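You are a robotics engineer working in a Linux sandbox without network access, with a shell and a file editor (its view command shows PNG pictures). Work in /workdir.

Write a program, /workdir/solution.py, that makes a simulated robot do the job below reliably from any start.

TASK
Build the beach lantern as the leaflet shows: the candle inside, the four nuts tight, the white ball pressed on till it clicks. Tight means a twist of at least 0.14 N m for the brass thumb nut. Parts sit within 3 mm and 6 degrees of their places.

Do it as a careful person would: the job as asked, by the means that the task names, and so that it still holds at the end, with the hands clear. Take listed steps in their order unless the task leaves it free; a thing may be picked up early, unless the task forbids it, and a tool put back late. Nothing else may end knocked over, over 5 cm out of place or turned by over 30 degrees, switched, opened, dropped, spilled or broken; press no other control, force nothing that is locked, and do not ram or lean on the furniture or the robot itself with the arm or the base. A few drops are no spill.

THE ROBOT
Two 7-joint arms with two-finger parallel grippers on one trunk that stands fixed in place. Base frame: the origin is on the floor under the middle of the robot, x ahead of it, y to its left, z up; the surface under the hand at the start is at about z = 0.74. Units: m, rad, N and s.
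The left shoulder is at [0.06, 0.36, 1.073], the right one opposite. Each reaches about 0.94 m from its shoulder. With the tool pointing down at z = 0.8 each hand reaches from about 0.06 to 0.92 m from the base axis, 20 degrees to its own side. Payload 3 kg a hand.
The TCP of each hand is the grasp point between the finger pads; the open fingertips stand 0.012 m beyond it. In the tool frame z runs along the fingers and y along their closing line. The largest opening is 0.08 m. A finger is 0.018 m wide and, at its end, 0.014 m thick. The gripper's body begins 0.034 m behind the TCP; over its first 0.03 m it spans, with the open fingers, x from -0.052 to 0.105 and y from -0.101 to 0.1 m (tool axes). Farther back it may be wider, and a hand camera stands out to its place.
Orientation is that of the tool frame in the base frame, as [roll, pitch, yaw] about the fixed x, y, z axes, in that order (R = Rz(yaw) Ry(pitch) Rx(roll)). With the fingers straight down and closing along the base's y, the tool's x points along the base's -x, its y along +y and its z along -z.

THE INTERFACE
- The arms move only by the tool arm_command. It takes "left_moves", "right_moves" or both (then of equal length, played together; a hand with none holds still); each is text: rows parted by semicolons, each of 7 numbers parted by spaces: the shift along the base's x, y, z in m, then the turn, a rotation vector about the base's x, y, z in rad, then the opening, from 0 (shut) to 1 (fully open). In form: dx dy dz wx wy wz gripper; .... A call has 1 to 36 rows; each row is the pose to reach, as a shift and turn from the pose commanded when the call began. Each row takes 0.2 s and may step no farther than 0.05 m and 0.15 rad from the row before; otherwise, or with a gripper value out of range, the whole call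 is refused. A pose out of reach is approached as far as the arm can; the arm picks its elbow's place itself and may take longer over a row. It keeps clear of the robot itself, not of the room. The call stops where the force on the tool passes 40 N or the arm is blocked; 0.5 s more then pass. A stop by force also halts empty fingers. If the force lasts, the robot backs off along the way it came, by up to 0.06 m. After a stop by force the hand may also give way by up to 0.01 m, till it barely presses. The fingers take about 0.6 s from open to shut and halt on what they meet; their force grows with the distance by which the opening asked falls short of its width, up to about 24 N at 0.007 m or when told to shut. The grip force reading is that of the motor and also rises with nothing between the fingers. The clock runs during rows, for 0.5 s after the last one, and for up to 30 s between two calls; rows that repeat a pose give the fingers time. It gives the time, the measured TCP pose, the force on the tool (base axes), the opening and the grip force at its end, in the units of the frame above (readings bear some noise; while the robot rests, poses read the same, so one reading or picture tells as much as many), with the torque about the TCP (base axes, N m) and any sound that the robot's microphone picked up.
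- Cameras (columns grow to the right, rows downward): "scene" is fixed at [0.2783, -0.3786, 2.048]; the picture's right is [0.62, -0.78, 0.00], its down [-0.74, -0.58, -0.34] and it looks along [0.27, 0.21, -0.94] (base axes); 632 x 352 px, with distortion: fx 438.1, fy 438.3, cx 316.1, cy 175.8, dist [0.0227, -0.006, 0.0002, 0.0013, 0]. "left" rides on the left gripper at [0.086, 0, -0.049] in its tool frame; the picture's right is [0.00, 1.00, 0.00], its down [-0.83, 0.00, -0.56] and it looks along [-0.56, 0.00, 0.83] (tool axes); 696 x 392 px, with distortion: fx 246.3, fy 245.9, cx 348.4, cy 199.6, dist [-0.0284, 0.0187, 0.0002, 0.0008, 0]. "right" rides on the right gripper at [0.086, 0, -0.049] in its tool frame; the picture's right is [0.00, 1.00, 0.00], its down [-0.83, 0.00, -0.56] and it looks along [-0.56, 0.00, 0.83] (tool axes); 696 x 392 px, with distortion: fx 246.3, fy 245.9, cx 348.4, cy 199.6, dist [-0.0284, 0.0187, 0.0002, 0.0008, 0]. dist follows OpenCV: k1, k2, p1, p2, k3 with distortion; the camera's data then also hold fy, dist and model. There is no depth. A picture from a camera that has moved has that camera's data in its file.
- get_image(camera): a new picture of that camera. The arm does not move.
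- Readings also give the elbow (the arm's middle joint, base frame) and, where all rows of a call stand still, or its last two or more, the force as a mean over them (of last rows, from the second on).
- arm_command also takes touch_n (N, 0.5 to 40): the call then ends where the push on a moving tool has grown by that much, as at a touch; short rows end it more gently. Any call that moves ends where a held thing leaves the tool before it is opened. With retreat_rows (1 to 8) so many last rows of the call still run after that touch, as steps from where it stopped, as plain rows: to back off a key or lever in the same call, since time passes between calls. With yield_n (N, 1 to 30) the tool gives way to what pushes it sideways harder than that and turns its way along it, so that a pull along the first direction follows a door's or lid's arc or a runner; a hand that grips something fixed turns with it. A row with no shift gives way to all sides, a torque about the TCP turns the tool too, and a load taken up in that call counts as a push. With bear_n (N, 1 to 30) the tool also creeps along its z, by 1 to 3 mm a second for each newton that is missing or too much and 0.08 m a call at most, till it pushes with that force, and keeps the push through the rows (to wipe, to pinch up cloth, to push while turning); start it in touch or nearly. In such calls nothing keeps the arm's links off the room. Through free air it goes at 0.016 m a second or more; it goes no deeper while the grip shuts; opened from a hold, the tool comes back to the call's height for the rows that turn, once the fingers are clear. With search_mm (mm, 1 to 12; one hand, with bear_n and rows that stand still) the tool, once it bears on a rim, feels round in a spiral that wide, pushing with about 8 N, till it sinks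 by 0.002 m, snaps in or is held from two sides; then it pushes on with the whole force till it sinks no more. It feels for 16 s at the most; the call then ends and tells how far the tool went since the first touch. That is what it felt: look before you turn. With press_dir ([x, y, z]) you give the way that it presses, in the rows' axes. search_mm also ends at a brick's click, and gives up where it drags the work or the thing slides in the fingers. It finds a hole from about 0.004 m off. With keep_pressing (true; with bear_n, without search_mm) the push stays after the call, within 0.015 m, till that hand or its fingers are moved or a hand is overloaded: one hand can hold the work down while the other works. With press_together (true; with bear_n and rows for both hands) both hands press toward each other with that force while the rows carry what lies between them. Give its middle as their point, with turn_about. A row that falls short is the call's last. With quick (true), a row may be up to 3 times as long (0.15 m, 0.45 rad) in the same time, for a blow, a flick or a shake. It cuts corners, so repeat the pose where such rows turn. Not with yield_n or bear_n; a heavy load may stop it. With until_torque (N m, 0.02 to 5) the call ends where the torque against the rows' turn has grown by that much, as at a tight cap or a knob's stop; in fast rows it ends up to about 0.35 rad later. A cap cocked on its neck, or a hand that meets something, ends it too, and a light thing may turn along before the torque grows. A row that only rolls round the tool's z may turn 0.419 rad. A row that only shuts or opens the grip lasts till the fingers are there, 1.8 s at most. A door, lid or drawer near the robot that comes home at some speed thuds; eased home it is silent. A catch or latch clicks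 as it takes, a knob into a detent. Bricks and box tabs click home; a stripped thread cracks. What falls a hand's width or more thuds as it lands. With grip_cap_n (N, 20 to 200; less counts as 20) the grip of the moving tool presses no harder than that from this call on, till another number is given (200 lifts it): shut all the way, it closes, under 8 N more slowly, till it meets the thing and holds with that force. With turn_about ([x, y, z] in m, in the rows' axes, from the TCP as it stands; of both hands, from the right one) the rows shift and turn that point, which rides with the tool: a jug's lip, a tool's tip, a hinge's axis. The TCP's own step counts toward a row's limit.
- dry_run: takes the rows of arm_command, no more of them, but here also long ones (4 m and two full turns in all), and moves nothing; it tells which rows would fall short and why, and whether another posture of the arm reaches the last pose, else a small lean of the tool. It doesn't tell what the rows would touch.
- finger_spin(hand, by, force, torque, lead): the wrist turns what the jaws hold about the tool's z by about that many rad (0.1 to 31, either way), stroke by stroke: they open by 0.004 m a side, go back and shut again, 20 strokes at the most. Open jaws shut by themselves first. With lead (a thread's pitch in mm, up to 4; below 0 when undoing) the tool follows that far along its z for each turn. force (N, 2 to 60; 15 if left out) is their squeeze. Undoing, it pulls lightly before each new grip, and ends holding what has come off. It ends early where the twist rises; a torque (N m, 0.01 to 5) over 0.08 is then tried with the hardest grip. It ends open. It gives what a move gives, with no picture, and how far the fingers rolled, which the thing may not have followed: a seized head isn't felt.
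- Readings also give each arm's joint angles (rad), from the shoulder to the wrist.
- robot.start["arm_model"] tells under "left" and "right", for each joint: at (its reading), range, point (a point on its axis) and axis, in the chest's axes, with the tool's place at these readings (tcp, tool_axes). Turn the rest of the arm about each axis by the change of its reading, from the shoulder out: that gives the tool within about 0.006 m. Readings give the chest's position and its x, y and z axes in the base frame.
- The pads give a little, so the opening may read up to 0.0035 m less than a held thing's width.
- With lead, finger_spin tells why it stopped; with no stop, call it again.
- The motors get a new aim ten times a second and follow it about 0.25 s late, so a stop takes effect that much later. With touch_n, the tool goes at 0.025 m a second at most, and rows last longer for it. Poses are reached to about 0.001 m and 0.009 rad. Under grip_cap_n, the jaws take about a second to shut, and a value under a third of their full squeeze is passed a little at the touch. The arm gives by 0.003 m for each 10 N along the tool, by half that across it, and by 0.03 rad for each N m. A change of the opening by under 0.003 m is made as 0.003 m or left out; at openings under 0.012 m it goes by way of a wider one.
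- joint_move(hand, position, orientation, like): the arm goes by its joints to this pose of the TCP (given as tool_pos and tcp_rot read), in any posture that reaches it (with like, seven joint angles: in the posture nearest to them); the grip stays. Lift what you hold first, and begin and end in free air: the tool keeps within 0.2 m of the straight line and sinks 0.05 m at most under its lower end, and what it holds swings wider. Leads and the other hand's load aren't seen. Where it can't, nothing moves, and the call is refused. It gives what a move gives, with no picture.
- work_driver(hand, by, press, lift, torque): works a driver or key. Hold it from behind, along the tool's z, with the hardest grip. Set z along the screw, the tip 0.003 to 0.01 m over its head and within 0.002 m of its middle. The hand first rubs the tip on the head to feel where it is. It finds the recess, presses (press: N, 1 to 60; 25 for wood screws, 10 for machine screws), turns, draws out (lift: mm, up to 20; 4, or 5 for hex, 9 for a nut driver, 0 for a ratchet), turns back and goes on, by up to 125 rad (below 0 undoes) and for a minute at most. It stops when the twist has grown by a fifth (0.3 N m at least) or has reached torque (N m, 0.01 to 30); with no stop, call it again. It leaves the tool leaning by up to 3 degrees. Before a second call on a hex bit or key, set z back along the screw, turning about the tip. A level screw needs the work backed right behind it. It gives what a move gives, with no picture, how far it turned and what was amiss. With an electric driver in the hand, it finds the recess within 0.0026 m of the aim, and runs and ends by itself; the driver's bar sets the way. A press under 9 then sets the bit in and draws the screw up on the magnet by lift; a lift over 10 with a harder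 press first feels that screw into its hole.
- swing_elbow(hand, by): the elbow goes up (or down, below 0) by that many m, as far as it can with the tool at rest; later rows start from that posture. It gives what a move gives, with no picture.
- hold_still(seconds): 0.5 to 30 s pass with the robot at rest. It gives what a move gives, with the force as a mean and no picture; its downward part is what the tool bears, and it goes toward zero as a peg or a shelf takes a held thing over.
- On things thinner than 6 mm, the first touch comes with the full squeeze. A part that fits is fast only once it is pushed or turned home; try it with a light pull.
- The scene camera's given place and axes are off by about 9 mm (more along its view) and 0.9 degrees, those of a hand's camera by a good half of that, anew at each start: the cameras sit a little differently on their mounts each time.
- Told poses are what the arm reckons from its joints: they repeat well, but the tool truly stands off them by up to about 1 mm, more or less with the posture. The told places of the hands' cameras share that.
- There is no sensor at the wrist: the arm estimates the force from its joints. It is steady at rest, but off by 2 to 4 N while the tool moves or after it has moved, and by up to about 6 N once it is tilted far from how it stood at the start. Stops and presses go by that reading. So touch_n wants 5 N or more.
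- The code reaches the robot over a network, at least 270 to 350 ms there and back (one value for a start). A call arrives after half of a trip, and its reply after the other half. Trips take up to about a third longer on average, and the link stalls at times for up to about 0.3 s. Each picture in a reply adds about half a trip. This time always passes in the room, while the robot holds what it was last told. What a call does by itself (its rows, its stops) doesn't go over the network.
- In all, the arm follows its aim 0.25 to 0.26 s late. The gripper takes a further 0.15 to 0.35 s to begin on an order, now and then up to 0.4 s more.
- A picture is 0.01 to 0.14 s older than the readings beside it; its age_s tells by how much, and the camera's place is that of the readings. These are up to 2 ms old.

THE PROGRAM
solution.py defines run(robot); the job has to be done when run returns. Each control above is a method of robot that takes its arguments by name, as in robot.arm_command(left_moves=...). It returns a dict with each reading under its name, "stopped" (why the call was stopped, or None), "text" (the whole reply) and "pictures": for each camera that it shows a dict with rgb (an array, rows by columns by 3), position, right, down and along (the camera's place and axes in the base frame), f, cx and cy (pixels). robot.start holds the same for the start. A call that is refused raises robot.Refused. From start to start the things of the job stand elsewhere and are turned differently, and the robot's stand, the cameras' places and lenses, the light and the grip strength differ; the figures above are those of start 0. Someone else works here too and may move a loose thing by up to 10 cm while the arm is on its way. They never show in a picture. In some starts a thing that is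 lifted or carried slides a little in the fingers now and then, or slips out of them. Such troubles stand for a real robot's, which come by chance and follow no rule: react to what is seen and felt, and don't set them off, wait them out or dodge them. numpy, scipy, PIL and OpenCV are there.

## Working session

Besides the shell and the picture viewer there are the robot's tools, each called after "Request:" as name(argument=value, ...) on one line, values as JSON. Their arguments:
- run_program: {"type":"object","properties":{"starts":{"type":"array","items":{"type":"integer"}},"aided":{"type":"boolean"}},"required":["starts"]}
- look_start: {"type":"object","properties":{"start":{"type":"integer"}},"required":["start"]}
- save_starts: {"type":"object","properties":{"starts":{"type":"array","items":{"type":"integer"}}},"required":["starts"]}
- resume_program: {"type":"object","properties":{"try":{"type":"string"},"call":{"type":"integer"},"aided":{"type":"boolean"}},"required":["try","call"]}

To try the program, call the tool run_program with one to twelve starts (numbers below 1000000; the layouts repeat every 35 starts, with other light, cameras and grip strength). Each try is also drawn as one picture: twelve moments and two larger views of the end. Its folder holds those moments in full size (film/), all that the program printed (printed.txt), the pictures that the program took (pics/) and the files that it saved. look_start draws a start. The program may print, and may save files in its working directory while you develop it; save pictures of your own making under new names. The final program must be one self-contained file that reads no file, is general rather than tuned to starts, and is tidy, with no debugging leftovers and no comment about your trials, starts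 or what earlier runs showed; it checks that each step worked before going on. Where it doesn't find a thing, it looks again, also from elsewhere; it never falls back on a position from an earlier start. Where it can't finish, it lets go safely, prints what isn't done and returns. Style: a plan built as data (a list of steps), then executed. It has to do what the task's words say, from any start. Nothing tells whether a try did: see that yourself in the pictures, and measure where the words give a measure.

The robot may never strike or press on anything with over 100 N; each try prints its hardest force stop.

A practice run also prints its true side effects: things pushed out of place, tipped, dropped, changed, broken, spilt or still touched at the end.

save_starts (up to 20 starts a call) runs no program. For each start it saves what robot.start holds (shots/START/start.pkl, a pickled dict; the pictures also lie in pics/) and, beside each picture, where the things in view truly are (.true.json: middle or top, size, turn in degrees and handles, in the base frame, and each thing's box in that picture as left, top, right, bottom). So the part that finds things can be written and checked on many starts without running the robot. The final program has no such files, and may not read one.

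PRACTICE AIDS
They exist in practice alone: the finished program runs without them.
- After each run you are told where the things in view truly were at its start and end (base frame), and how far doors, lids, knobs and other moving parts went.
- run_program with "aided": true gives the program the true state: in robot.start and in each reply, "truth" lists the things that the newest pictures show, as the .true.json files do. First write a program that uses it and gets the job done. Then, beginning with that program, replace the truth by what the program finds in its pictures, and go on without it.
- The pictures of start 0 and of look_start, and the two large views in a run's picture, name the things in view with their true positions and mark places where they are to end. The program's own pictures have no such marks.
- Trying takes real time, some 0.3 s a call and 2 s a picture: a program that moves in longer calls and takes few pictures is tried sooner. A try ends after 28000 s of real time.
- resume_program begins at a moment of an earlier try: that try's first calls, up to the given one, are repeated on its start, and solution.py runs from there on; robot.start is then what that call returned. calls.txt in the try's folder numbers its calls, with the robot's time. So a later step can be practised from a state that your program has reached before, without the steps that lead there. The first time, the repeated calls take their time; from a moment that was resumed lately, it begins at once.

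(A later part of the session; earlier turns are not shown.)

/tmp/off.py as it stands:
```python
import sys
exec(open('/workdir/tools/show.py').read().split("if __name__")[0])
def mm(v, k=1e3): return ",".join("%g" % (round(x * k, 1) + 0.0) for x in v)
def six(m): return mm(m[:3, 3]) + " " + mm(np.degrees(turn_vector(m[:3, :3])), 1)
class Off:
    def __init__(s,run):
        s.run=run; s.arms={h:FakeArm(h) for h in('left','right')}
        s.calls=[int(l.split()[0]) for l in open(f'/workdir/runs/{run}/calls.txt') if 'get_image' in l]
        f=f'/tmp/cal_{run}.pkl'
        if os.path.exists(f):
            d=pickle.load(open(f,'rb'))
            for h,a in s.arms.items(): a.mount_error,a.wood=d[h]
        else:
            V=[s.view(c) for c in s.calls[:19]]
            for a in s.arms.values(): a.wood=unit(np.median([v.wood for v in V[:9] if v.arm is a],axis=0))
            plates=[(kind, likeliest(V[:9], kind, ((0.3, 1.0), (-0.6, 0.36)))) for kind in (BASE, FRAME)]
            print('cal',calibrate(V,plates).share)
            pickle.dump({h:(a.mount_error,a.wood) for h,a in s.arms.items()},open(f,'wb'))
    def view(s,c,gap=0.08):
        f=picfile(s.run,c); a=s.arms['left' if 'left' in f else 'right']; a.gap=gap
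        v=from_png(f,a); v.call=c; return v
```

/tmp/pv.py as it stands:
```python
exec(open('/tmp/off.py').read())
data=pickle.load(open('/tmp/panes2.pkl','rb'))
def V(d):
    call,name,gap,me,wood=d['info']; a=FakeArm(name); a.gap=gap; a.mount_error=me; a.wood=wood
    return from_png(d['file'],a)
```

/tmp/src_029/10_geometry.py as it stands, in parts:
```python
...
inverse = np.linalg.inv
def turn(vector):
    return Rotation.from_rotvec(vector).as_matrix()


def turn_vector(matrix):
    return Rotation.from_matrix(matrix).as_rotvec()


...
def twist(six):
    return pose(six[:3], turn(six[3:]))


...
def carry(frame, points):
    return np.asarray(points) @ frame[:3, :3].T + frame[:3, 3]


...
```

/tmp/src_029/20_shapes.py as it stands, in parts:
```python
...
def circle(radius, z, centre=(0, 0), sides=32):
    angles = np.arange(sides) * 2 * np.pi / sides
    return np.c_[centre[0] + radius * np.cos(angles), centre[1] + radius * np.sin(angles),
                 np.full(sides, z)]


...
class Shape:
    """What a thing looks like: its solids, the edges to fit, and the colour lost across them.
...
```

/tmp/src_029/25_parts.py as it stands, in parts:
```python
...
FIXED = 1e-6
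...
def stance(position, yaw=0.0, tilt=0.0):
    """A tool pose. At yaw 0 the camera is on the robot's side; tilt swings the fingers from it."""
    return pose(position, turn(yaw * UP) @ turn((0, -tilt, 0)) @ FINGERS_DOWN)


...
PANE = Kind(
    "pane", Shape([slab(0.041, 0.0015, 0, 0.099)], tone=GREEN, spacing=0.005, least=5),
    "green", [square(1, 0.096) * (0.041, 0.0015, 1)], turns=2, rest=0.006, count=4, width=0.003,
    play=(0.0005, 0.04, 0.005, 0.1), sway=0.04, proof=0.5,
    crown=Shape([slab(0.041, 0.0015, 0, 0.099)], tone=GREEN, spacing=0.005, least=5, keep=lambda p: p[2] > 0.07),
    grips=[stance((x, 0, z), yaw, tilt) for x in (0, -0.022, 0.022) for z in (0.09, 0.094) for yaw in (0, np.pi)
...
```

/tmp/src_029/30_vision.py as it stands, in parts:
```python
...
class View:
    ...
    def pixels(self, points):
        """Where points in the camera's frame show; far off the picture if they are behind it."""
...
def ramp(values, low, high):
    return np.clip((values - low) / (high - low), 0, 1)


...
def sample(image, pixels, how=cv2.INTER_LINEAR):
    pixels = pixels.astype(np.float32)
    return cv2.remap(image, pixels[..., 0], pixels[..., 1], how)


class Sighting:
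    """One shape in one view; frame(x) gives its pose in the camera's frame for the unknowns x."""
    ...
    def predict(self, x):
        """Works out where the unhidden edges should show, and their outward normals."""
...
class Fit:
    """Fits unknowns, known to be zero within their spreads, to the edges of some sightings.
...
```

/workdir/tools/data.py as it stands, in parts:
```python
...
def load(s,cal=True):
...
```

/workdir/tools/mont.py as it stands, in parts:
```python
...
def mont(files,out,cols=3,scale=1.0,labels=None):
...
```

View /workdir/view/a.png

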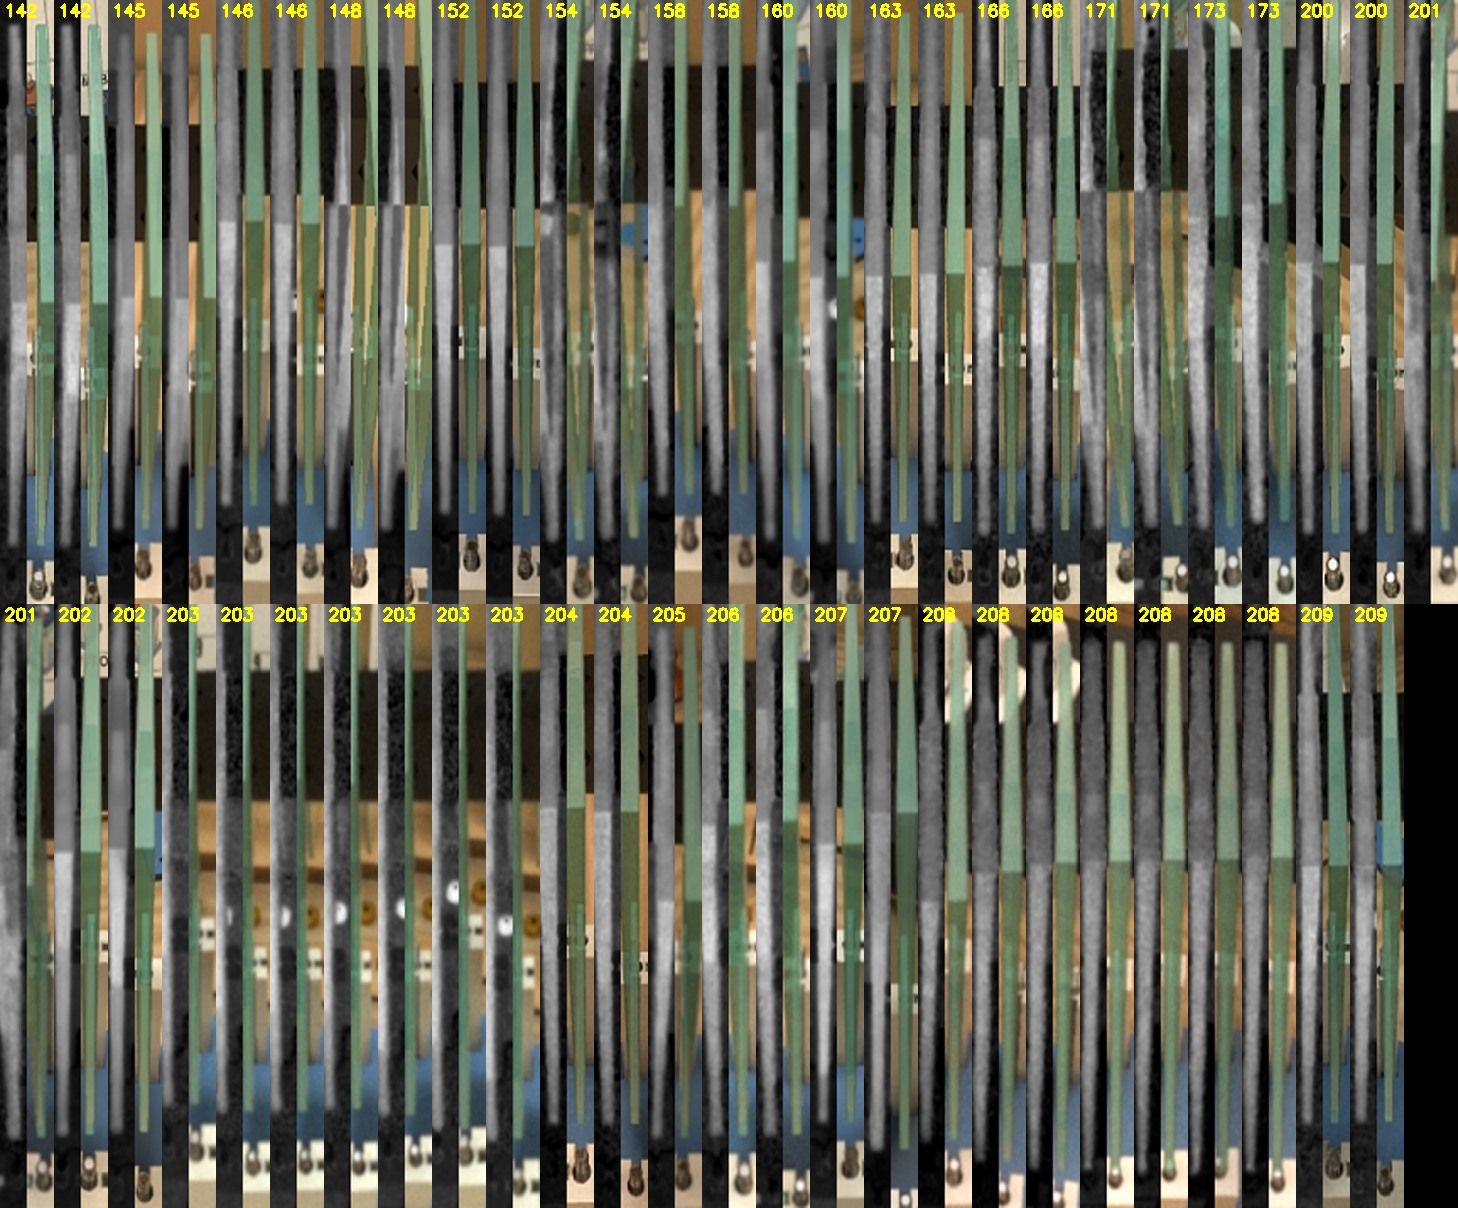

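```bash
cd /workdir; cat > /tmp/np.py <<'E'
EDGE_ON = Shape(PANE.shape.solids, tone=np.array([-0.7, 1.5, -0.7]), spacing=0.004, keep=lambda p: abs(p[1]) > 0.0014)

def steps_in(profile, reach):
    """By how much a profile rises at each row; it counts as zero past its ends."""
    return np.correlate(profile, np.sign(np.arange(-reach, reach + 1)) / reach, "same")

def refine_held_pane(view, place, debug=None):
    tool = inverse(view.camera) @ view.tool
    fit = Fit([Sighting(view, EDGE_ON, lambda x: tool @ twist(x) @ place)],
              (FIXED, 0.002, FIXED, 0.008, FIXED, 0.006), (12, 8, 5, 3, 2, 1.5))
    place = twist(fit.x) @ place
    half = 0.041 * np.sign(place[0, 0])
    far, near, low = corners = carry(place, [(-half, 0, 0.099), (half, 0, 0.099), (half, 0, 0)])
    path = view.pixels(carry(tool, np.vstack([np.linspace(2 * low - near, near, 40), np.linspace(near, 3 * far - 2 * near, 40)])))
    rows = np.arange(len(view.light))
    line = np.c_[np.interp(rows, path[:, 1], path[:, 0]), rows]
    colour = np.log(sample(view.light, np.array([line + (k, 0) for k in (-1, 0, 1)])).mean(axis=0) + 0.005)
    green = colour @ (-0.5, 1, -0.5)
    green = ramp(green, 0.15, np.median(green[int(path[26, 1]):int(path[39, 1])]))
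    signs = -steps_in(green, 5), ramp(steps_in(colour[:, 1], 4), 0, 1), steps_in(green, 5)
    changes = np.array(list(itertools.product(np.arange(-6, 7) * 0.0005, [0], np.arange(-50, 51) * 0.0004)))
    def best(swing):
        moved = view.pixels(carry(tool, (corners @ turn((0, swing, 0)).T)[:, None] + changes))[..., 1]
        score = sum(np.interp(row, rows, sign) for row, sign in zip(moved, signs))
        score -= 0.15 * np.log1p((changes[:, 0] / 0.001) ** 2 + (changes[:, 2] / 0.004) ** 2 + (swing / 0.04) ** 2)
        return score.max(), twist((*changes[score.argmax()], 0, swing, 0)) @ place
    score, out = max(map(best, np.arange(-100, 101) * 0.003), key=lambda option: option[0])
    if debug is not None:
        r = view.pixels(carry(tool @ out @ inverse(place), corners))[:, 1]
        debug.update(score=score, share=fit.share, each=[np.interp(a, rows, s) for a, s in zip(r, signs)], rows=r, signs=signs)
    return out
E
cat > /tmp/a.py <<'E'
exec(open('/tmp/pv.py').read()); exec(open('/tmp/np.py').read())
G=stance((0,0,0.09),0)
last=None; res=[]
for d in data:
    v=V(d); dbg={}
    start=d['p0']
    if d['run'][:3]=='029':
        if last and last['run']==d['run'] and (d['k']-last['k']==2 or d['run'][-3:] in('203','208')): start=prev
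    elif last and last['run']==d['run'] and np.allclose(d['p0'],last['p1'],atol=1e-5): start=prev
    t=time.time(); prev=refine_held_pane(v,start,dbg); last=d; res.append(prev)
    tip=lambda p:carry(p,[(0,0,0)])[0]
    if d['run'][-3:] in('203','208') and d['k']>290: continue
    print(d['run'][-3:],d['k'],'new',six(prev@inverse(start)),'| foot-old',mm(tip(prev)-tip(d['p1'])),'pitch-old %.1f'%np.degrees(turn_vector(prev[:3,:3]@d['p1'][:3,:3].T)[1]),'sh %.2f'%dbg['share'],np.round(dbg['each'],2),int(dbg['rows'][0]))
pickle.dump(res,open('/tmp/res.pkl','wb')); print(time.time()-t)
E
python3 /tmp/a.py | awk 'NR%4==1 || NR%4==2 || /^20[38]/' | cut -c1-150
```

```text
142 68 new 0,-0.7,0.4 -0.4,-0.5,0.2 | foot-old -1.3,0.1,0.5 pitch-old -0.4 sh 0.89 [0.8  0.96 0.47] 379
142 71 new 0,-0.1,0 0,0,0.1 | foot-old -1.3,-0.1,0.6 pitch-old -0.3 sh 0.81 [0.86 0.99 0.5 ] 379
142 86 new 0,-0.7,0.4 -0.4,-0.5,0.2 | foot-old -1.5,0.1,0.5 pitch-old -0.4 sh 0.86 [0.76 1.   0.42] 379
142 89 new 0.5,-0.1,0 0,0.3,0.1 | foot-old -0.5,-0.2,0.7 pitch-old -0.0 sh 0.83 [0.79 1.   0.57] 377
145 59 new 0,0.2,0.4 -0.1,-0.2,0 | foot-old -0.4,0.1,0.6 pitch-old 0.0 sh 0.65 [0.25 0.81 0.41] 373
145 62 new 0,0,0 -0.1,0,-0.1 | foot-old -0.8,-0.1,0.9 pitch-old -0.0 sh 0.64 [0.34 0.8  0.52] 373
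145 80 new 0,0.3,0.4 -0.2,-0.2,0.1 | foot-old -0.6,0.2,0.5 pitch-old -0.0 sh 0.70 [0.33 0.97 0.38] 373
145 83 new 0,-0.1,0 0,0,-0.1 | foot-old -0.8,0.1,0.7 pitch-old -0.0 sh 0.61 [0.38 0.92 0.56] 373
146 61 new 0,0.3,0.4 0,0,0 | foot-old -0.7,0.3,0.3 pitch-old -0.1 sh 0.58 [0.6  0.79 0.49] 399
146 64 new 0,0,0 0,0,0 | foot-old -0.6,0.4,0.3 pitch-old -0.1 sh 0.64 [0.63 0.88 0.6 ] 399
146 79 new 0,0.1,0.4 0.1,-0.3,-0.2 | foot-old -0.8,0,0.2 pitch-old -0.2 sh 0.61 [0.63 0.9  0.48] 400
146 82 new 0,0.2,0.4 -0.1,0.5,-0.1 | foot-old 0.1,0.4,0.5 pitch-old 0.3 sh 0.66 [0.66 0.76 0.62] 398
148 59 new 0,0.1,-1.2 0.1,-0.7,-0.1 | foot-old -0.9,0,-1.1 pitch-old -0.8 sh 0.59 [0.49 0.82 0.36] 413
148 62 new 0,0.3,0 -0.3,0,0.1 | foot-old -0.7,0.8,-1.1 pitch-old -0.8 sh 0.64 [0.51 0.8  0.44] 413
148 77 new 0,0.4,0 -0.2,-0.5,0.2 | foot-old -0.6,0.4,-0.2 pitch-old -0.3 sh 0.75 [0.55 0.9  0.49] 409
148 80 new 0,-0.1,0 0.1,0,0.1 | foot-old -0.6,0,-0.2 pitch-old -0.3 sh 0.67 [0.55 0.9  0.54] 409
152 72 new 0,-1.3,-0.4 -0.1,-0.2,0.2 | foot-old -0.6,-0.1,-0.3 pitch-old -0.4 sh 0.64 [0.52 0.86 0.38] 393
152 75 new 0,0,0 0,0,0.2 | foot-old -0.6,-0.1,-0.3 pitch-old -0.4 sh 0.79 [0.57 0.94 0.46] 393
152 90 new 0,-1.3,0 -0.1,0,0.1 | foot-old -0.9,0,0 pitch-old -0.3 sh 0.63 [0.61 0.99 0.44] 391
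152 93 new 0.5,0,-0.4 0,-0.2,0 | foot-old -0.6,0,-0.4 pitch-old -0.5 sh 0.64 [0.68 0.9  0.56] 392
154 59 new 0,-1.4,0 0,0.2,0.3 | foot-old -0.6,-0.3,0 pitch-old -0.3 sh 0.71 [0.52 0.85 0.37] 407
154 62 new 0,-0.1,0.4 0,0.3,0.1 | foot-old -0.2,-0.5,0.4 pitch-old 0.0 sh 0.69 [0.67 0.88 0.48] 405
154 77 new 0,-1.3,-0.4 0,0.2,0.2 | foot-old 0.3,-0.2,-1.4 pitch-old -0.6 sh 0.76 [0.59 0.9  0.37] 408
154 80 new 0,-0.1,0 0,0,0 | foot-old 0.3,-0.2,-1.4 pitch-old -0.6 sh 0.71 [0.6  0.84 0.39] 408
158 59 new 0,0.9,-0.4 0.2,-0.3,-0.1 | foot-old -0.3,0,-0.3 pitch-old -0.3 sh 0.71 [0.59 0.76 0.45] 405
158 62 new 0,0,0 0,0,-0.1 | foot-old -0.2,0.1,-0.3 pitch-old -0.3 sh 0.67 [0.6  0.87 0.52] 405
158 77 new 0,0.8,-0.8 0.3,-0.7,0 | foot-old -0.7,-0.1,-0.7 pitch-old -0.6 sh 0.72 [0.62 0.89 0.47] 407
158 80 new 0,0,0.4 0,0.3,-0.1 | foot-old 0.1,0,-0.4 pitch-old -0.2 sh 0.76 [0.64 0.81 0.55] 405
160 59 new 0,0.8,-0.4 0.2,-0.3,0 | foot-old -0.6,0.2,-0.3 pitch-old -0.4 sh 0.72 [0.66 1.   0.37] 398
160 62 new 0,0,0 0.1,0,0 | foot-old -0.7,0.2,-0.3 pitch-old -0.5 sh 0.70 [0.78 0.95 0.57] 398
160 77 new 0.5,0.8,1.2 0.3,-0.3,-0.1 | foot-old -0.7,-0.1,0.3 pitch-old -0.2 sh 0.69 [0.61 0.99 0.37] 393
160 80 new 0,0.1,0 0.1,0,0 | foot-old -0.6,-0.2,0.3 pitch-old -0.1 sh 0.69 [0.79 0.99 0.56] 393
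163 61 new 0,0.5,1.2 0,-0.3,0.1 | foot-old 2,0.1,-0.3 pitch-old 0.7 sh 0.76 [0.27 1.   0.34] 383
163 64 new 0,0,0 0,0,0.1 | foot-old -0.8,0,0.7 pitch-old 0.0 sh 0.83 [0.3  1.   0.47] 383
163 79 new 0,0.5,0.8 0.1,-0.3,0.1 | foot-old -0.8,0,0.4 pitch-old -0.1 sh 0.74 [0.19 0.95 0.42] 384
163 82 new 0,0,0 0.1,0,0.1 | foot-old -0.8,0,0.4 pitch-old -0.1 sh 0.80 [0.31 0.99 0.5 ] 384
166 68 new 0,-0.4,0.4 0.1,-0.2,0 | foot-old -0.9,0,0.2 pitch-old -0.2 sh 0.67 [0.8  0.98 0.43] 391
166 71 new 0.5,0,-0.4 -0.1,0.3,0 | foot-old 0,0,-0.2 pitch-old 0.1 sh 0.67 [0.93 1.   0.58] 391
166 86 new 0,-0.4,0 0,0,0 | foot-old 0.2,0,-0.1 pitch-old 0.1 sh 0.63 [0.73 1.   0.42] 391
166 89 new 0,0,0 0,-0.2,0 | foot-old -0.1,0,-0.1 pitch-old -0.1 sh 0.61 [0.8  0.99 0.57] 392
171 69 new 0,-0.2,0.4 0.2,0.2,-0.1 | foot-old -0.6,-0.6,0.3 pitch-old -0.0 sh 0.64 [0.71 1.   0.44] 411
171 72 new 0,0.1,0.4 0,0.5,-0.1 | foot-old 0,-0.5,0.7 pitch-old 0.4 sh 0.64 [0.69 0.91 0.55] 409
171 87 new 0,-0.3,1.2 0.1,-0.2,-0.1 | foot-old -0.4,-0.3,0.4 pitch-old -0.0 sh 0.66 [0.68 1.   0.44] 409
171 90 new 0,0.3,0.4 0.1,0.3,0.1 | foot-old 0.2,-0.2,0.7 pitch-old 0.4 sh 0.58 [0.7  1.   0.57] 407
173 62 new 0,0.1,1.6 0.2,0.2,-0.2 | foot-old -0.7,-0.4,0.6 pitch-old 0.0 sh 0.69 [0.44 1.   0.49] 407
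173 65 new 0,0.2,0.4 0.1,0.3,0 | foot-old -0.3,-0.1,0.9 pitch-old 0.3 sh 0.69 [0.47 1.   0.56] 405
173 80 new 0,0.2,-0.4 0.2,-0.2,-0.1 | foot-old 0,-0.1,-0.4 pitch-old -0.1 sh 0.67 [0.62 1.   0.73] 414
173 83 new 0,0,0 0,-0.2,-0.1 | foot-old -0.2,-0.1,-0.4 pitch-old -0.3 sh 0.69 [0.55 1.   0.6 ] 414
200 214 new 0,-0.2,0.4 -0.1,0.2,0.1 | foot-old 0.3,-0.1,0.4 pitch-old 0.2 sh 0.64 [0.37 1.   0.5 ] 391
200 216 new 0,0,0 0,0,0.2 | foot-old 0.3,-0.1,0.4 pitch-old 0.2 sh 0.81 [0.45 1.   0.64] 391
200 256 new 0,-0.1,0.4 0,0,-0.1 | foot-old 0,-0.1,0.4 pitch-old -0.0 sh 0.67 [0.57 1.   0.5 ] 391
200 258 new 0,0,0 0,0,-0.1 | foot-old 0,-0.1,0.4 pitch-old 0.0 sh 0.73 [0.58 1.   0.57] 391
201 411 new -0.5,0.3,0.4 0.2,-0.3,0 | foot-old -1,0,0.4 pitch-old -0.3 sh 0.61 [0.67 1.   0.43] 384
201 413 new -0.5,0.1,0.4 0,0.3,0 | foot-old -1,0,0.8 pitch-old 0.0 sh 0.69 [0.42 1.   0.59] 382
201 455 new 0,0,0.4 0.1,0.2,0 | foot-old 0,-0.1,0.4 pitch-old -0.0 sh 0.69 [0.59 1.   0.55] 383
201 474 new -0.5,0.2,0.8 0.1,-0.3,0.2 | foot-old -1,0,0.8 pitch-old -0.3 sh 0.67 [0.28 0.87 0.42] 383
202 221 new 0,0,0 0,0,0.1 | foot-old 0.5,0.6,0.8 pitch-old 0.3 sh 0.65 [0.66 0.94 0.51] 396
202 240 new 0,0.6,0 0.1,0,0.2 | foot-old 0,0.5,0 pitch-old -0.0 sh 0.72 [0.53 0.97 0.41] 399
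202 263 new 0,0,0 0.1,0.2,0 | foot-old 0.3,0.4,0 pitch-old 0.2 sh 0.71 [0.6  1.   0.48] 398
202 282 new 0,0.6,0.8 0.1,0,-0.1 | foot-old 0,0.4,0.8 pitch-old -0.0 sh 0.63 [0.52 0.99 0.39] 396
203 232 new 0,2.4,-0.8 0.3,-1.5,0.1 | foot-old -2.4,2,-0.8 pitch-old -1.5 sh 0.64 [0.69 0.95 0.48] 422
203 234 new 0,0,0 0,0,0.1 | foot-old -2.4,2,-0.8 pitch-old -1.5 sh 0.83 [0.74 0.96 0.46] 422
203 242 new 0,-0.1,0 0,0.3,0.1 | foot-old -1.9,1.9,-0.8 pitch-old -1.2 sh 0.78 [0.68 0.96 0.46] 421
203 244 new 0,0,0 0,0,0 | foot-old -1.9,1.8,-0.8 pitch-old -1.2 sh 0.78 [0.72 0.93 0.47] 421
203 252 new 0,0,0.4 -0.1,1.5,0.1 | foot-old 0.5,2,-0.4 pitch-old 0.3 sh 0.78 [0.65 0.87 0.48] 417
203 254 new 0,-0.1,0 0,0,0.1 | foot-old 0.5,1.9,-0.4 pitch-old 0.3 sh 0.81 [0.66 0.86 0.48] 417
203 262 new 0,0,-0.4 0.1,-0.3,0 | foot-old 0,1.8,-0.8 pitch-old 0.0 sh 0.81 [0.63 0.93 0.48] 419
203 264 new 0,0,0 0,0,0 | foot-old 0,1.8,-0.8 pitch-old 0.0 sh 0.78 [0.66 0.88 0.48] 419
203 272 new 0,0,0 0,0.2,0 | foot-old 0.2,1.7,-0.8 pitch-old 0.2 sh 0.77 [0.62 0.88 0.49] 418
203 274 new 0,0,0 -0.1,0,0 | foot-old 0.2,1.8,-0.8 pitch-old 0.2 sh 0.78 [0.65 0.92 0.51] 418
203 282 new 0,0,0 0,-0.3,0 | foot-old -0.3,1.7,-0.8 pitch-old -0.2 sh 0.83 [0.62 0.89 0.51] 419
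203 284 new 0,0,0 0,0,0 | foot-old -0.3,1.6,-0.8 pitch-old -0.2 sh 0.73 [0.63 0.9  0.46] 419
204 247 new 0,0,0 0,0,0.1 | foot-old -0.3,0.6,-0.4 pitch-old -0.2 sh 0.70 [0.59 0.82 0.46] 415
204 266 new 0,0.8,14.8 0,0.2,-0.1 | foot-old 0.3,0.8,14.8 pitch-old 0.2 sh 0.73 [0.23 1.   0.49] 371
204 289 new 0,-0.1,0 0.1,0.2,0.2 | foot-old 0.3,0.3,0.4 pitch-old 0.2 sh 0.70 [0.54 0.96 0.52] 411
204 308 new 0,0.4,0 -0.1,-0.3,0.1 | foot-old -0.5,0.5,0 pitch-old -0.3 sh 0.81 [0.56 1.   0.4 ] 414
205 203 new 0,0,0 0,0,0 | foot-old 0,0.7,0.4 pitch-old 0.0 sh 0.65 [0.35 0.97 0.45] 378
205 243 new 0,0.4,-0.4 -0.1,-0.5,0 | foot-old -0.8,0.6,-0.4 pitch-old -0.5 sh 0.71 [0.28 0.89 0.43] 381
206 250 new 0,0.5,-0.4 0.1,-0.3,0 | foot-old -0.5,0.3,-0.4 pitch-old -0.3 sh 0.61 [0.6  0.82 0.45] 418
206 252 new 0,0,0 0,0,0 | foot-old -0.5,0.3,-0.4 pitch-old -0.3 sh 0.72 [0.62 0.79 0.59] 418
206 292 new 0,0.5,0 0.1,-0.5,0 | foot-old -0.8,0.3,0 pitch-old -0.5 sh 0.70 [0.57 0.82 0.42] 417
206 294 new 0,0,0 0,0,0 | foot-old -0.8,0.3,0 pitch-old -0.5 sh 0.75 [0.64 0.89 0.51] 417
207 366 new 2.5,-0.5,-2 0.3,4.5,-0.3 | foot-old 9.5,-0.9,-2.3 pitch-old 4.5 sh 0.91 [0.27 0.87 0.43] 391
207 368 new 0,0.2,0 -0.2,0,-0.1 | foot-old 9.5,-0.4,-2.3 pitch-old 4.5 sh 0.73 [0.29 0.81 0.59] 391
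207 408 new 1,-0.7,-14.4 0.2,13.6,-0.1 | foot-old 22.1,-1.1,-16.9 pitch-old 13.6 sh 0.77 [0.27 1.   0.57] 409
207 410 new 0,0.4,0 0,0,0 | foot-old 22.1,-0.7,-16.9 pitch-old 13.6 sh 0.48 [0.28 1.   0.7 ] 409
208 223 new 2,0.7,-2.8 0,-2.2,0 | foot-old -1.5,0.7,-2.9 pitch-old -2.2 sh 0.80 [0.38 1.   0.31] 392
208 225 new 0.5,0,-0.4 0.1,0.2,0 | foot-old -0.7,0.5,-3.3 pitch-old -2.1 sh 0.77 [0.28 0.84 0.32] 392
208 233 new -0.5,0.2,-4 -0.1,-0.2,-0.1 | foot-old -1.5,0.8,-7.3 pitch-old -2.2 sh 0.81 [0.36 0.72 0.21] 405
208 235 new -1,0.2,7.2 0.1,6.2,-0.1 | foot-old 6.4,0.8,-0.4 pitch-old 4.0 sh 0.77 [0.45 0.78 0.29] 375
208 242 new -0.5,-0.3,0.4 -0.2,0.2,0.1 | foot-old 6.2,0.8,0 pitch-old 4.1 sh 0.86 [0.45 0.73 0.29] 374
208 244 new 0,0,0 0.1,0,0 | foot-old 6.2,0.6,0 pitch-old 4.1 sh 0.79 [0.54 0.73 0.35] 374
208 251 new 0,0,0 0,0,0 | foot-old 6.2,0.6,0 pitch-old 4.1 sh 0.81 [0.47 0.71 0.26] 374
208 253 new 0,0,0 0,0,0 | foot-old 6.2,0.6,0 pitch-old 4.1 sh 0.77 [0.56 0.71 0.28] 374
208 261 new 0,0,0 -0.1,1.5,0 | foot-old 8.6,0.7,-0.2 pitch-old 5.7 sh 0.80 [0.53 0.74 0.42] 371
208 263 new 0,0,0 0,0,-0.1 | foot-old 8.6,0.8,-0.2 pitch-old 5.7 sh 0.86 [0.46 0.67 0.32] 371
208 270 new 0.5,0,-0.4 0.1,0,0.1 | foot-old 9.1,0.6,-0.6 pitch-old 5.7 sh 0.90 [0.49 0.8  0.44] 372
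208 272 new 0,0.1,0 0,0,-0.1 | foot-old 9.1,0.7,-0.6 pitch-old 5.7 sh 0.83 [0.44 0.69 0.45] 372
209 284 new 0,0.5,0.8 0.1,-0.3,0 | foot-old -0.5,0.4,0.8 pitch-old -0.3 sh 0.64 [0.56 1.   0.45] 391
209 286 new 0,0,0 0,0.2,0 | foot-old -0.3,0.4,0.8 pitch-old -0.2 sh 0.69 [0.62 1.   0.57] 390
209 355 new 0.5,0.5,0.4 0,-0.3,0 | foot-old 0,0.5,0.4 pitch-old -0.3 sh 0.71 [0.58 1.   0.61] 391
209 357 new 0.5,0,0 -0.1,0.3,0 | foot-old 1,0.6,0.4 pitch-old 0.0 sh 0.73 [0.64 1.   0.44] 390
```

```bash
cd /workdir; cat > /tmp/np.py <<'E'
EDGE_ON = Shape(PANE.shape.solids, tone=np.array([-0.7, 1.5, -0.7]), spacing=0.004, least=5)

def rises(profile, reach):
    """By how much a profile rises at each row; it counts as zero past its ends."""
    return np.correlate(profile, np.sign(np.arange(-reach, reach + 1)) / reach, "same")

def refine_held_pane(view, place, debug=None):
    tool = inverse(view.camera) @ view.tool
    def fitted(start, spreads, windows):
        fit = Fit([Sighting(view, EDGE_ON, lambda x: tool @ twist(x) @ start)], spreads, windows)
        debug['share']=fit.share
        return twist(fit.x) @ start
    place = fitted(place, (FIXED, 0.002, FIXED, 0.008, FIXED, 0.006), (12, 8, 5, 3, 2))
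    half = 0.041 * np.sign(place[0, 0])
    far, near, low = corners = carry(place, [(-half, 0, 0.099), (half, 0, 0.099), (half, 0, 0)])
    path = view.pixels(carry(tool, np.vstack([np.linspace(2 * low - near, near), np.linspace(near, 3 * far - 2 * near)])))
    rows = np.arange(len(view.light))
    line = np.c_[np.interp(rows, path[:, 1], path[:, 0]), rows]
    red, green, blue = np.log(sample(view.light, np.array([line + (k, 0) for k in (-1, 0, 1)])).mean(axis=0) / view.wood + 0.01).T
    signs = [ramp(sign, 0, 0.8) for sign in (-rises(green - red - 0.5, 3), rises(green, 3), rises(green - blue, 3))]
    changes = np.array(list(itertools.product(np.arange(-3, 4) * 0.001, [0], np.arange(-50, 51) * 0.0004)))
    def best(swing):
        moved = view.pixels(carry(tool, (corners @ turn((0, swing, 0)).T)[:, None] + changes))[..., 1]
        score = sum(np.interp(row, rows, sign) for row, sign in zip(moved, signs))
        score -= 0.15 * np.log1p((changes[:, 0] / 0.0007) ** 2 + (changes[:, 2] / 0.004) ** 2 + (swing / 0.04) ** 2)
        return score.max(), twist((*changes[score.argmax()], 0, swing, 0)) @ place
    score, out = max(map(best, np.arange(-75, 76) * 0.004), key=lambda option: option[0])
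    coarse = out
    out = fitted(out, (0.0005, 0.0005, 0.001, 0.004, 0.015, 0.004), (2.5, 2, 1.5))
    if debug is not None:
        r = view.pixels(carry(tool @ out @ inverse(place), corners))[:, 1]
        debug.update(score=score, each=[np.interp(a, rows, s) for a, s in zip(r, signs)], rows=r, signs=signs, coarse=coarse)
    return out
E
cat > /tmp/a.py <<'E'
exec(open('/tmp/pv.py').read()); exec(open('/tmp/np.py').read())
last=None; res=[]; S=[]
tip=lambda p:carry(p,[(0,0,0)])[0]
pit=lambda a,b:np.degrees(turn_vector(a[:3,:3]@b[:3,:3].T)[1])
for d in data:
    v=V(d); dbg={}
    start=d['p0']; second=False
    if d['run'][:3]=='029':
        if last and last['run']==d['run'] and (d['k']-last['k']==2 or d['run'][-3:] in('203','208')): start=prev; second=d['k']-last['k']==2
    elif last and last['run']==d['run'] and np.allclose(d['p0'],last['p1'],atol=1e-5): start=prev; second=True
    t=time.time(); prev=refine_held_pane(v,start,dbg); last=d; res.append(prev)
    row=[*(tip(prev)-tip(start))*1e3,pit(prev,start),*(tip(prev)-tip(d['p1']))*1e3,pit(prev,d['p1']),*(tip(prev)-tip(dbg['coarse']))*1e3,second,d['run'][:3]=='026']
    S.append(row)
    odd=abs(row[0])>(0.6 if second else 1) or abs(row[2])>1.2 or min(dbg['each'][1:])<0.5 or (d['run'][:3]=='026' and abs(row[4])>0.8)
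    if odd: print(d['run'][-3:],d['k'],'2' if second else '1','new',six(prev@inverse(start)),'| foot-old',mm(tip(prev)-tip(d['p1'])),'pitch-old %.1f'%row[7],'sh %.2f'%dbg['share'],np.round(dbg['each'],2),int(dbg['rows'][0]))
S=np.array(S,float); pickle.dump(res,open('/tmp/res.pkl','wb')); print(time.time()-t)
for name,m in (('first',S[:,-2]==0),('second',S[:,-2]==1)):
    m=m&(S[:,-1]==1); print(name,'median',np.median(S[m,:-2],0).round(2),'mad',(1.48*np.median(abs(S[m,:-2]-np.median(S[m,:-2],0)),0)).round(2))
E
python3 /tmp/a.py | cut -c1-170
```

```text
142 80 2 new 0.4,0,-0.2 0.1,0.2,0.2 | foot-old 0,-0.4,-0.1 pitch-old 0.0 sh 0.90 [1.   1.   0.73] 380
146 70 1 new 0,0.3,1.2 0,0.4,-0.2 | foot-old -0.2,0.1,1 pitch-old 0.4 sh 0.74 [0.4  1.   0.65] 396
152 99 1 new 1,-1.4,-0.2 -0.2,0.3,0.4 | foot-old 0.3,-0.1,-0.2 pitch-old 0.0 sh 0.79 [0.29 1.   0.87] 390
160 77 1 new 0,0.9,2 0.3,0.1,-0.2 | foot-old -0.4,0,1.1 pitch-old 0.3 sh 0.77 [0.41 1.   0.78] 390
163 61 1 new 1,0.6,0.4 0,-0.4,0.1 | foot-old 3,0.1,-1.2 pitch-old 0.7 sh 0.84 [1.  1.  0.9] 384
163 73 2 new 0.2,0,-0.2 0,-0.1,0 | foot-old -0.1,0,0.2 pitch-old 0.0 sh 0.84 [0.67 1.   0.49] 385
166 89 2 new -0.1,0,0.1 0,0.1,0 | foot-old 0.1,0.1,0.2 pitch-old 0.1 sh 0.68 [0.55 1.   0.48] 391
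171 87 1 new 0,-0.2,1.3 0.2,0,-0.2 | foot-old -0.2,-0.3,0.4 pitch-old 0.2 sh 0.64 [0.55 1.   0.7 ] 409
171 96 1 new -0.1,-0.6,14.1 -0.1,-0.3,-0.1 | foot-old 0,-0.3,-0.6 pitch-old -0.2 sh 0.65 [0.2 1.  0.7] 373
173 62 1 new 0,0.3,1.9 0.3,0.5,-0.2 | foot-old -0.2,-0.3,0.8 pitch-old 0.3 sh 0.72 [0.3  1.   0.85] 405
173 80 1 new -0.1,0.2,-0.1 0.3,-0.1,-0.2 | foot-old 0,-0.3,-0.1 pitch-old -0.0 sh 0.74 [0.35 1.   0.36] 413
201 455 2 new 0,0,-0.1 0.1,0,0.1 | foot-old -0.3,-0.2,0.2 pitch-old -0.2 sh 0.75 [0.42 1.   0.48] 384
202 263 2 new -0.1,0,0.1 0,0,0.1 | foot-old 0.3,0.3,0.2 pitch-old 0.2 sh 0.80 [0.53 1.   0.48] 398
203 232 1 new -0.1,2.5,-0.5 0.3,-1.3,0.1 | foot-old -2.2,2,-0.5 pitch-old -1.3 sh 0.62 [0.53 1.   0.71] 420
203 252 1 new 0,0,0 -0.1,1.1,0.1 | foot-old 0.4,1.9,-0.2 pitch-old 0.5 sh 0.82 [0.45 0.99 0.74] 416
203 354 1 new 0,0,-0.1 0.1,1.4,-0.1 | foot-old 1.4,1.8,0.4 pitch-old 1.7 sh 0.81 [0.4  1.   0.75] 412
203 364 1 new -0.1,0,-0.1 0,1.1,0 | foot-old 3.1,1.9,0.3 pitch-old 2.8 sh 0.82 [0.37 0.98 0.7 ] 410
203 395 1 new 0,0,-0.1 -0.1,2.1,0 | foot-old 6.6,2,0.2 pitch-old 5.1 sh 0.79 [0.26 0.9  0.8 ] 405
203 399 2 new 0,0,0 0,-0.1,0 | foot-old 6.4,1.9,0.1 pitch-old 5.0 sh 0.83 [0.26 0.93 0.4 ] 405
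203 405 1 new 0,0,-0.1 0,1.2,-0.1 | foot-old 8.2,1.8,-0.1 pitch-old 6.2 sh 0.85 [0.24 0.97 0.76] 403
203 425 1 new 0,0,-0.1 0.1,0.7,-0.2 | foot-old 9.7,2,-0.2 pitch-old 7.3 sh 0.75 [0.16 0.93 0.76] 401
203 429 2 new 0,0,-0.1 0.1,-0.2,0 | foot-old 9.5,2,-0.1 pitch-old 7.2 sh 0.75 [0.18 0.88 0.49] 401
203 435 1 new 0,0,0 -0.1,1.1,0 | foot-old 11.3,2.2,-0.3 pitch-old 8.4 sh 0.86 [0.12 0.82 0.76] 398
203 439 2 new 0,0,-0.1 0,0,0 | foot-old 11,2.1,-0.3 pitch-old 8.3 sh 0.82 [0.09 0.74 0.23] 399
203 445 1 new -0.1,0.1,-0.1 -0.1,2.7,-0.1 | foot-old 15.2,2.4,-1.1 pitch-old 11.0 sh 0.89 [0.04 0.76 0.69] 393
203 449 2 new 2.9,0,8.8 0.1,13.1,0 | foot-old 37.8,2,1.9 pitch-old 24.1 sh 0.65 [0.27 0.75 0.74] 345
203 478 1 new -0.1,0,-1.8 -0.1,2,0 | foot-old 40.9,2.1,-1.2 pitch-old 26.0 sh 0.62 [0.46 1.   0.8 ] 346
204 266 1 new 0.7,0.5,14 0,-0.1,-0.1 | foot-old 0.6,0.6,14 pitch-old -0.1 sh 0.79 [0.19 1.   0.61] 373
207 366 1 new 1,-0.4,0 0.2,5.6,-0.4 | foot-old 9.8,-0.6,-0.4 pitch-old 5.6 sh 0.85 [0.62 1.   0.86] 384
207 387 1 new 1,-0.5,-0.2 0.1,5.9,0.1 | foot-old 10.3,-0.7,-0.7 pitch-old 5.9 sh 0.79 [0.97 1.   0.6 ] 384
207 389 2 new 0,0,0 0,0,0 | foot-old 10.3,-0.6,-0.6 pitch-old 5.9 sh 0.79 [0.91 1.   0.49] 384
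207 408 1 new 0.2,-0.4,-0.3 0.3,11.5,-0.1 | foot-old 18.1,-1,-2.1 pitch-old 11.5 sh 0.84 [0.64 1.   0.92] 375
208 233 1 new 0.1,0.1,-0.2 0,4.9,0.1 | foot-old 7.7,0.8,-0.8 pitch-old 4.3 sh 0.86 [0.42 0.91 0.82] 374
208 261 1 new 0.1,0.1,-0.1 -0.1,1.6,-0.1 | foot-old 10,0.7,-1.2 pitch-old 5.8 sh 0.79 [0.54 0.92 0.7 ] 372
208 263 2 new 0.1,0.1,0.1 0,0.2,-0.1 | foot-old 10.4,0.7,-1.2 pitch-old 5.9 sh 0.86 [0.36 0.85 0.4 ] 372
208 272 2 new 0.1,0,-0.1 0,0.1,0 | foot-old 10.4,0.7,-1.5 pitch-old 5.9 sh 0.79 [0.37 0.82 0.29] 372
208 302 1 new -1.9,-0.1,-12.9 0.1,14.4,-0.1 | foot-old 30.3,0.4,-19.8 pitch-old 20.3 sh 0.44 [0.39 1.   0.46] 381
208 304 2 new -0.1,0.1,-0.7 -1.1,-1,0.2 | foot-old 29,2,-20 pitch-old 19.4 sh 0.42 [0.01 1.   0.95] 385
208 311 1 new 0,0,1.2 -0.2,1.3,0 | foot-old 30.7,2.2,-19.5 pitch-old 20.7 sh 0.47 [0.38 1.   1.  ] 379
208 313 2 new 0.1,-0.1,-2.7 0.2,-0.3,0 | foot-old 30.4,1.9,-22 pitch-old 20.4 sh 0.42 [0.28 1.   0.83] 387
208 320 1 new 0,0.1,1.7 -0.3,0.4,0.1 | foot-old 30.9,2.4,-20.6 pitch-old 20.9 sh 0.51 [0.31 1.   1.  ] 382
208 322 2 new -0.3,0,-1.4 0,-2.1,0 | foot-old 27.9,2.3,-20.9 pitch-old 18.7 sh 0.56 [0.   1.   0.52] 390
208 329 1 new -0.1,0,2.1 0.1,2,0 | foot-old 30.3,2.2,-19.9 pitch-old 20.8 sh 0.55 [0.43 1.   0.94] 381
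208 338 1 new -0.2,0,-1.8 -0.1,-1.7,0 | foot-old 28,2.4,-20.4 pitch-old 19.1 sh 0.58 [0.45 1.   0.57] 387
208 340 2 new 0,0,0.4 0.3,-0.7,-0.1 | foot-old 27.1,2,-19.6 pitch-old 18.4 sh 0.47 [0.04 1.   0.91] 388
208 349 2 new 0.1,-0.1,-1.5 -0.3,-1.5,0 | foot-old 25.5,0.6,-20.4 pitch-old 17.1 sh 0.55 [0.   1.   0.92] 394
208 381 2 new -0.1,0,0.7 -0.6,1.4,0.1 | foot-old 26.8,1.1,-21 pitch-old 18.3 sh 0.45 [0.   1.   0.87] 392
208 388 1 new -0.1,0.2,2.1 0.7,1.7,-0.1 | foot-old 28.8,0.5,-19.8 pitch-old 20.1 sh 0.44 [0.44 1.   0.93] 383
208 390 2 new -3,0,3.7 0.1,2.2,0 | foot-old 28.5,0.3,-17.3 pitch-old 22.3 sh 0.45 [0.67 1.   0.97] 372
208 397 1 new 0.2,-0.1,-0.6 0,1.6,0 | foot-old 30.6,0.2,-18.7 pitch-old 23.9 sh 0.44 [0.33 1.   0.78] 371
208 399 2 new -3.2,0,1.1 -0.4,-1.3,0.1 | foot-old 25.8,0.7,-17 pitch-old 22.6 sh 0.51 [0.54 1.   0.93] 374
208 406 1 new 0.1,0.1,-1.9 0.3,3.2,-0.1 | foot-old 29.9,0.4,-20.4 pitch-old 25.7 sh 0.49 [0.71 1.   0.93] 371
208 408 2 new 0,0,0.8 0,-0.9,0 | foot-old 28.7,0.3,-19.1 pitch-old 24.8 sh 0.45 [0.76 1.   0.94] 371
208 415 1 new 0.8,-0.1,-5.7 -0.2,5.4,0 | foot-old 36.1,0.4,-27.8 pitch-old 30.2 sh 0.45 [0.5  1.   0.73] 373
208 424 1 new -1,0,2.9 0.4,-3.2,-0.2 | foot-old 31.4,0.4,-21.9 pitch-old 26.8 sh 0.45 [0.7  1.   0.97] 371
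208 426 2 new -0.3,0,1.5 0.1,-2.6,0 | foot-old 28.1,0.3,-19 pitch-old 24.2 sh 0.56 [0.55 1.   0.84] 373
208 463 1 new 0,-0.2,-0.4 -0.2,1.1,0 | foot-old 29.5,0.4,-20 pitch-old 25.4 sh 0.43 [0.7  1.   0.99] 372
208 465 2 new -0.1,0.1,0.9 -0.1,-1.2,0 | foot-old 27.9,0.6,-18.4 pitch-old 24.1 sh 0.55 [0.62 1.   0.96] 372
208 472 1 new 0.2,0,-1.4 0.2,2.5,-0.1 | foot-old 31.2,0.3,-21.1 pitch-old 26.6 sh 0.57 [0.48 1.   0.85] 370
208 474 2 new 0.2,0,2.6 0,-3,0 | foot-old 27.8,0.3,-17 pitch-old 23.7 sh 0.51 [0.5  1.   0.66] 370
209 355 1 new 0.1,0.4,1.2 -0.1,0.1,0 | foot-old 0.3,0.5,1.2 pitch-old 0.1 sh 0.77 [0.21 1.   0.44] 389
0.07116961479187012
first median [ 0.14  0.    0.19 -0.06 -0.05 -0.01  0.01  0.02  0.02  0.02 -0.  ] mad [0.63 0.68 0.76 0.3  0.18 0.23 0.57 0.2  0.27 0.07 0.14]
second median [-0.   -0.03  0.03  0.01 -0.02  0.01  0.13  0.02 -0.01  0.    0.01] mad [0.07 0.13 0.08 0.05 0.14 0.19 0.49 0.13 0.15 0.03 0.08]
```

```bash
cd /workdir; python3 - <<'E'
s=open('/tmp/np.py').read()
s=s.replace("""signs = [ramp(sign, 0, 0.8) for sign in (-rises(green - red - 0.5, 3), rises(green, 3), rises(green - blue, 3))]""",
"""signs = (ramp(-rises(green - red - 0.5, 3), 0, 0.8), ramp(np.minimum(rises(green, 3), rises(green, 24)), 0, 0.6),
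             ramp(rises(2 * green - red - blue, 3), 0, 0.5))""")
open('/tmp/np.py','w').write(s)
E
python3 /tmp/a.py | cut -c1-170; cat > /tmp/b.py <<'E'
exec(open('/tmp/pv.py').read()); exec(open('/tmp/np.py').read())
res=pickle.load(open('/tmp/res.pkl','rb')); ims=[];L=[]
for d,p in zip(data,res):
    if d['run'][-3:]+':%d'%d['k'] in sys.argv:
        v=V(d); P=Sighting(v,EDGE_ON,lambda x:inverse(v.camera)@v.tool@p).predict(None)
        im=cv2.resize(bgr(v)[60:392,325:372],None,fx=3,fy=3,interpolation=cv2.INTER_CUBIC)
        for q in P: cv2.circle(im,tuple((((q-(325,60)+0.5)*3-0.5)*4).round().astype(int)),4,(255,0,255),-1,cv2.LINE_AA,2)
        ims.append(rot(im));L.append(d['run'][-3:]+':%d'%d['k'])
mont(ims,'/workdir/view/a.png',11,1.0,L)
E
python3 /tmp/b.py 203:232 203:252 203:445 203:449 208:223 208:233 208:272 208:302 208:397 208:474 207:408
```

```text
152 99 1 new 0.1,-1.4,0.9 -0.2,0.7,0.4 | foot-old 0,0,0.8 pitch-old 0.4 sh 0.78 [0.02 1.   0.99] 388
160 77 1 new 0.1,0.9,1.9 0.3,0.1,-0.2 | foot-old -0.4,0,1 pitch-old 0.3 sh 0.77 [0.45 1.   0.9 ] 390
163 61 1 new 0.5,0.6,0.7 0,-0.4,0.1 | foot-old 2.5,0.2,-0.8 pitch-old 0.7 sh 0.81 [0.98 1.   0.81] 384
171 87 1 new 0,-0.2,1.3 0.2,0,-0.2 | foot-old -0.2,-0.3,0.4 pitch-old 0.2 sh 0.64 [0.55 1.   0.94] 409
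171 96 1 new -0.1,-0.6,14.1 -0.1,-0.3,-0.1 | foot-old 0,-0.3,-0.6 pitch-old -0.2 sh 0.65 [0.2  1.   0.92] 373
173 62 1 new 0,0.3,1.9 0.3,0.5,-0.2 | foot-old -0.2,-0.3,0.8 pitch-old 0.3 sh 0.72 [0.3  1.   0.85] 405
203 232 1 new 0,2.4,-0.6 0.3,-1.4,0.1 | foot-old -2.2,2,-0.6 pitch-old -1.4 sh 0.62 [0.53 1.   0.83] 421
203 252 1 new -0.1,0,0.2 -0.1,1.2,0.1 | foot-old 0.4,1.9,-0.2 pitch-old 0.5 sh 0.81 [0.45 1.   0.89] 416
203 354 1 new 0,0,-0.1 0.1,1.5,-0.1 | foot-old 1.4,1.8,0.4 pitch-old 1.7 sh 0.81 [0.4  1.   0.95] 412
203 364 1 new 0,0,0 0,1.3,0 | foot-old 3.4,1.9,0.3 pitch-old 3.0 sh 0.82 [0.37 1.   0.95] 409
203 395 1 new 0,0,-0.1 -0.1,2.1,0 | foot-old 6.6,1.9,0.1 pitch-old 5.1 sh 0.81 [0.26 1.   1.  ] 405
203 405 1 new 0,0,-0.1 0,1.2,0 | foot-old 8.2,1.8,-0.2 pitch-old 6.2 sh 0.85 [0.24 1.   1.  ] 403
203 425 1 new 0,0,-0.1 0.1,0.6,-0.1 | foot-old 9.7,2,-0.2 pitch-old 7.3 sh 0.74 [0.16 1.   1.  ] 401
203 435 1 new 0,0,0 -0.1,1.1,0 | foot-old 11.3,2.1,-0.4 pitch-old 8.3 sh 0.88 [0.12 1.   1.  ] 399
203 445 1 new 0,0.1,-0.3 -0.1,2.6,-0.1 | foot-old 15.2,2.4,-1.2 pitch-old 10.9 sh 0.89 [0.04 0.99 1.  ] 394
203 478 1 new 0.1,0.1,-0.2 -0.1,0.9,-0.1 | foot-old 17,2.3,-1.6 pitch-old 12.0 sh 0.90 [0.03 0.95 1.  ] 392
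204 266 1 new 0.8,0.5,13.9 0,-0.1,-0.1 | foot-old 0.6,0.6,13.9 pitch-old -0.1 sh 0.79 [0.19 1.   1.  ] 373
207 366 1 new 1.1,-0.4,-0.1 0.2,5.6,-0.4 | foot-old 9.8,-0.6,-0.5 pitch-old 5.6 sh 0.85 [0.65 1.   1.  ] 385
207 387 1 new 1,-0.5,-0.2 0.1,5.9,0.1 | foot-old 10.3,-0.7,-0.7 pitch-old 5.9 sh 0.79 [0.97 1.   1.  ] 384
207 408 1 new 0.2,-0.4,-0.3 0.3,11.5,-0.1 | foot-old 18.1,-1,-2.1 pitch-old 11.5 sh 0.84 [0.64 1.   1.  ] 375
208 233 1 new 0.2,0,-0.2 0,4.9,0.1 | foot-old 7.7,0.8,-0.7 pitch-old 4.3 sh 0.86 [0.42 1.   0.93] 374
208 261 1 new 0.1,0.1,-0.1 -0.1,1.6,-0.1 | foot-old 10,0.7,-1.3 pitch-old 5.8 sh 0.79 [0.54 1.   0.89] 372
208 322 2 new -0.5,0,0.2 -0.1,-0.3,0.1 | foot-old 10,0.5,-1.1 pitch-old 5.9 sh 0.88 [0.45 0.99 1.  ] 372
208 340 2 new 0.4,0,-0.2 0.1,0.3,-0.1 | foot-old 11,0.6,-1.4 pitch-old 6.3 sh 0.76 [0.61 1.   0.94] 371
208 399 2 new 0.2,0,-0.1 0,0.3,0 | foot-old 11.5,0.3,-1.5 pitch-old 6.5 sh 0.73 [0.66 0.99 0.64] 371
208 408 2 new 0.3,0,-0.1 0,0.2,0.1 | foot-old 11.3,0.6,-1.4 pitch-old 6.5 sh 0.85 [0.77 0.98 0.9 ] 371
208 426 2 new 0.3,0,-0.2 0.1,0.2,-0.1 | foot-old 11.9,0.3,-1.6 pitch-old 6.8 sh 0.83 [0.69 1.   0.78] 371
208 465 2 new 0.3,0,-0.1 0.2,0.2,0 | foot-old 12,0.3,-1.6 pitch-old 6.8 sh 0.81 [0.7  1.   0.78] 371
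0.07219386100769043
first median [ 0.12  0.    0.24 -0.07 -0.06 -0.02  0.1   0.03  0.1   0.01  0.03] mad [0.61 0.68 0.79 0.32 0.15 0.25 0.54 0.22 0.26 0.07 0.21]
second median [ 0.02 -0.03  0.03  0.01 -0.03  0.02  0.07  0.01 -0.03  0.    0.03] mad [0.08 0.13 0.09 0.05 0.14 0.19 0.44 0.17 0.23 0.03 0.08]
```

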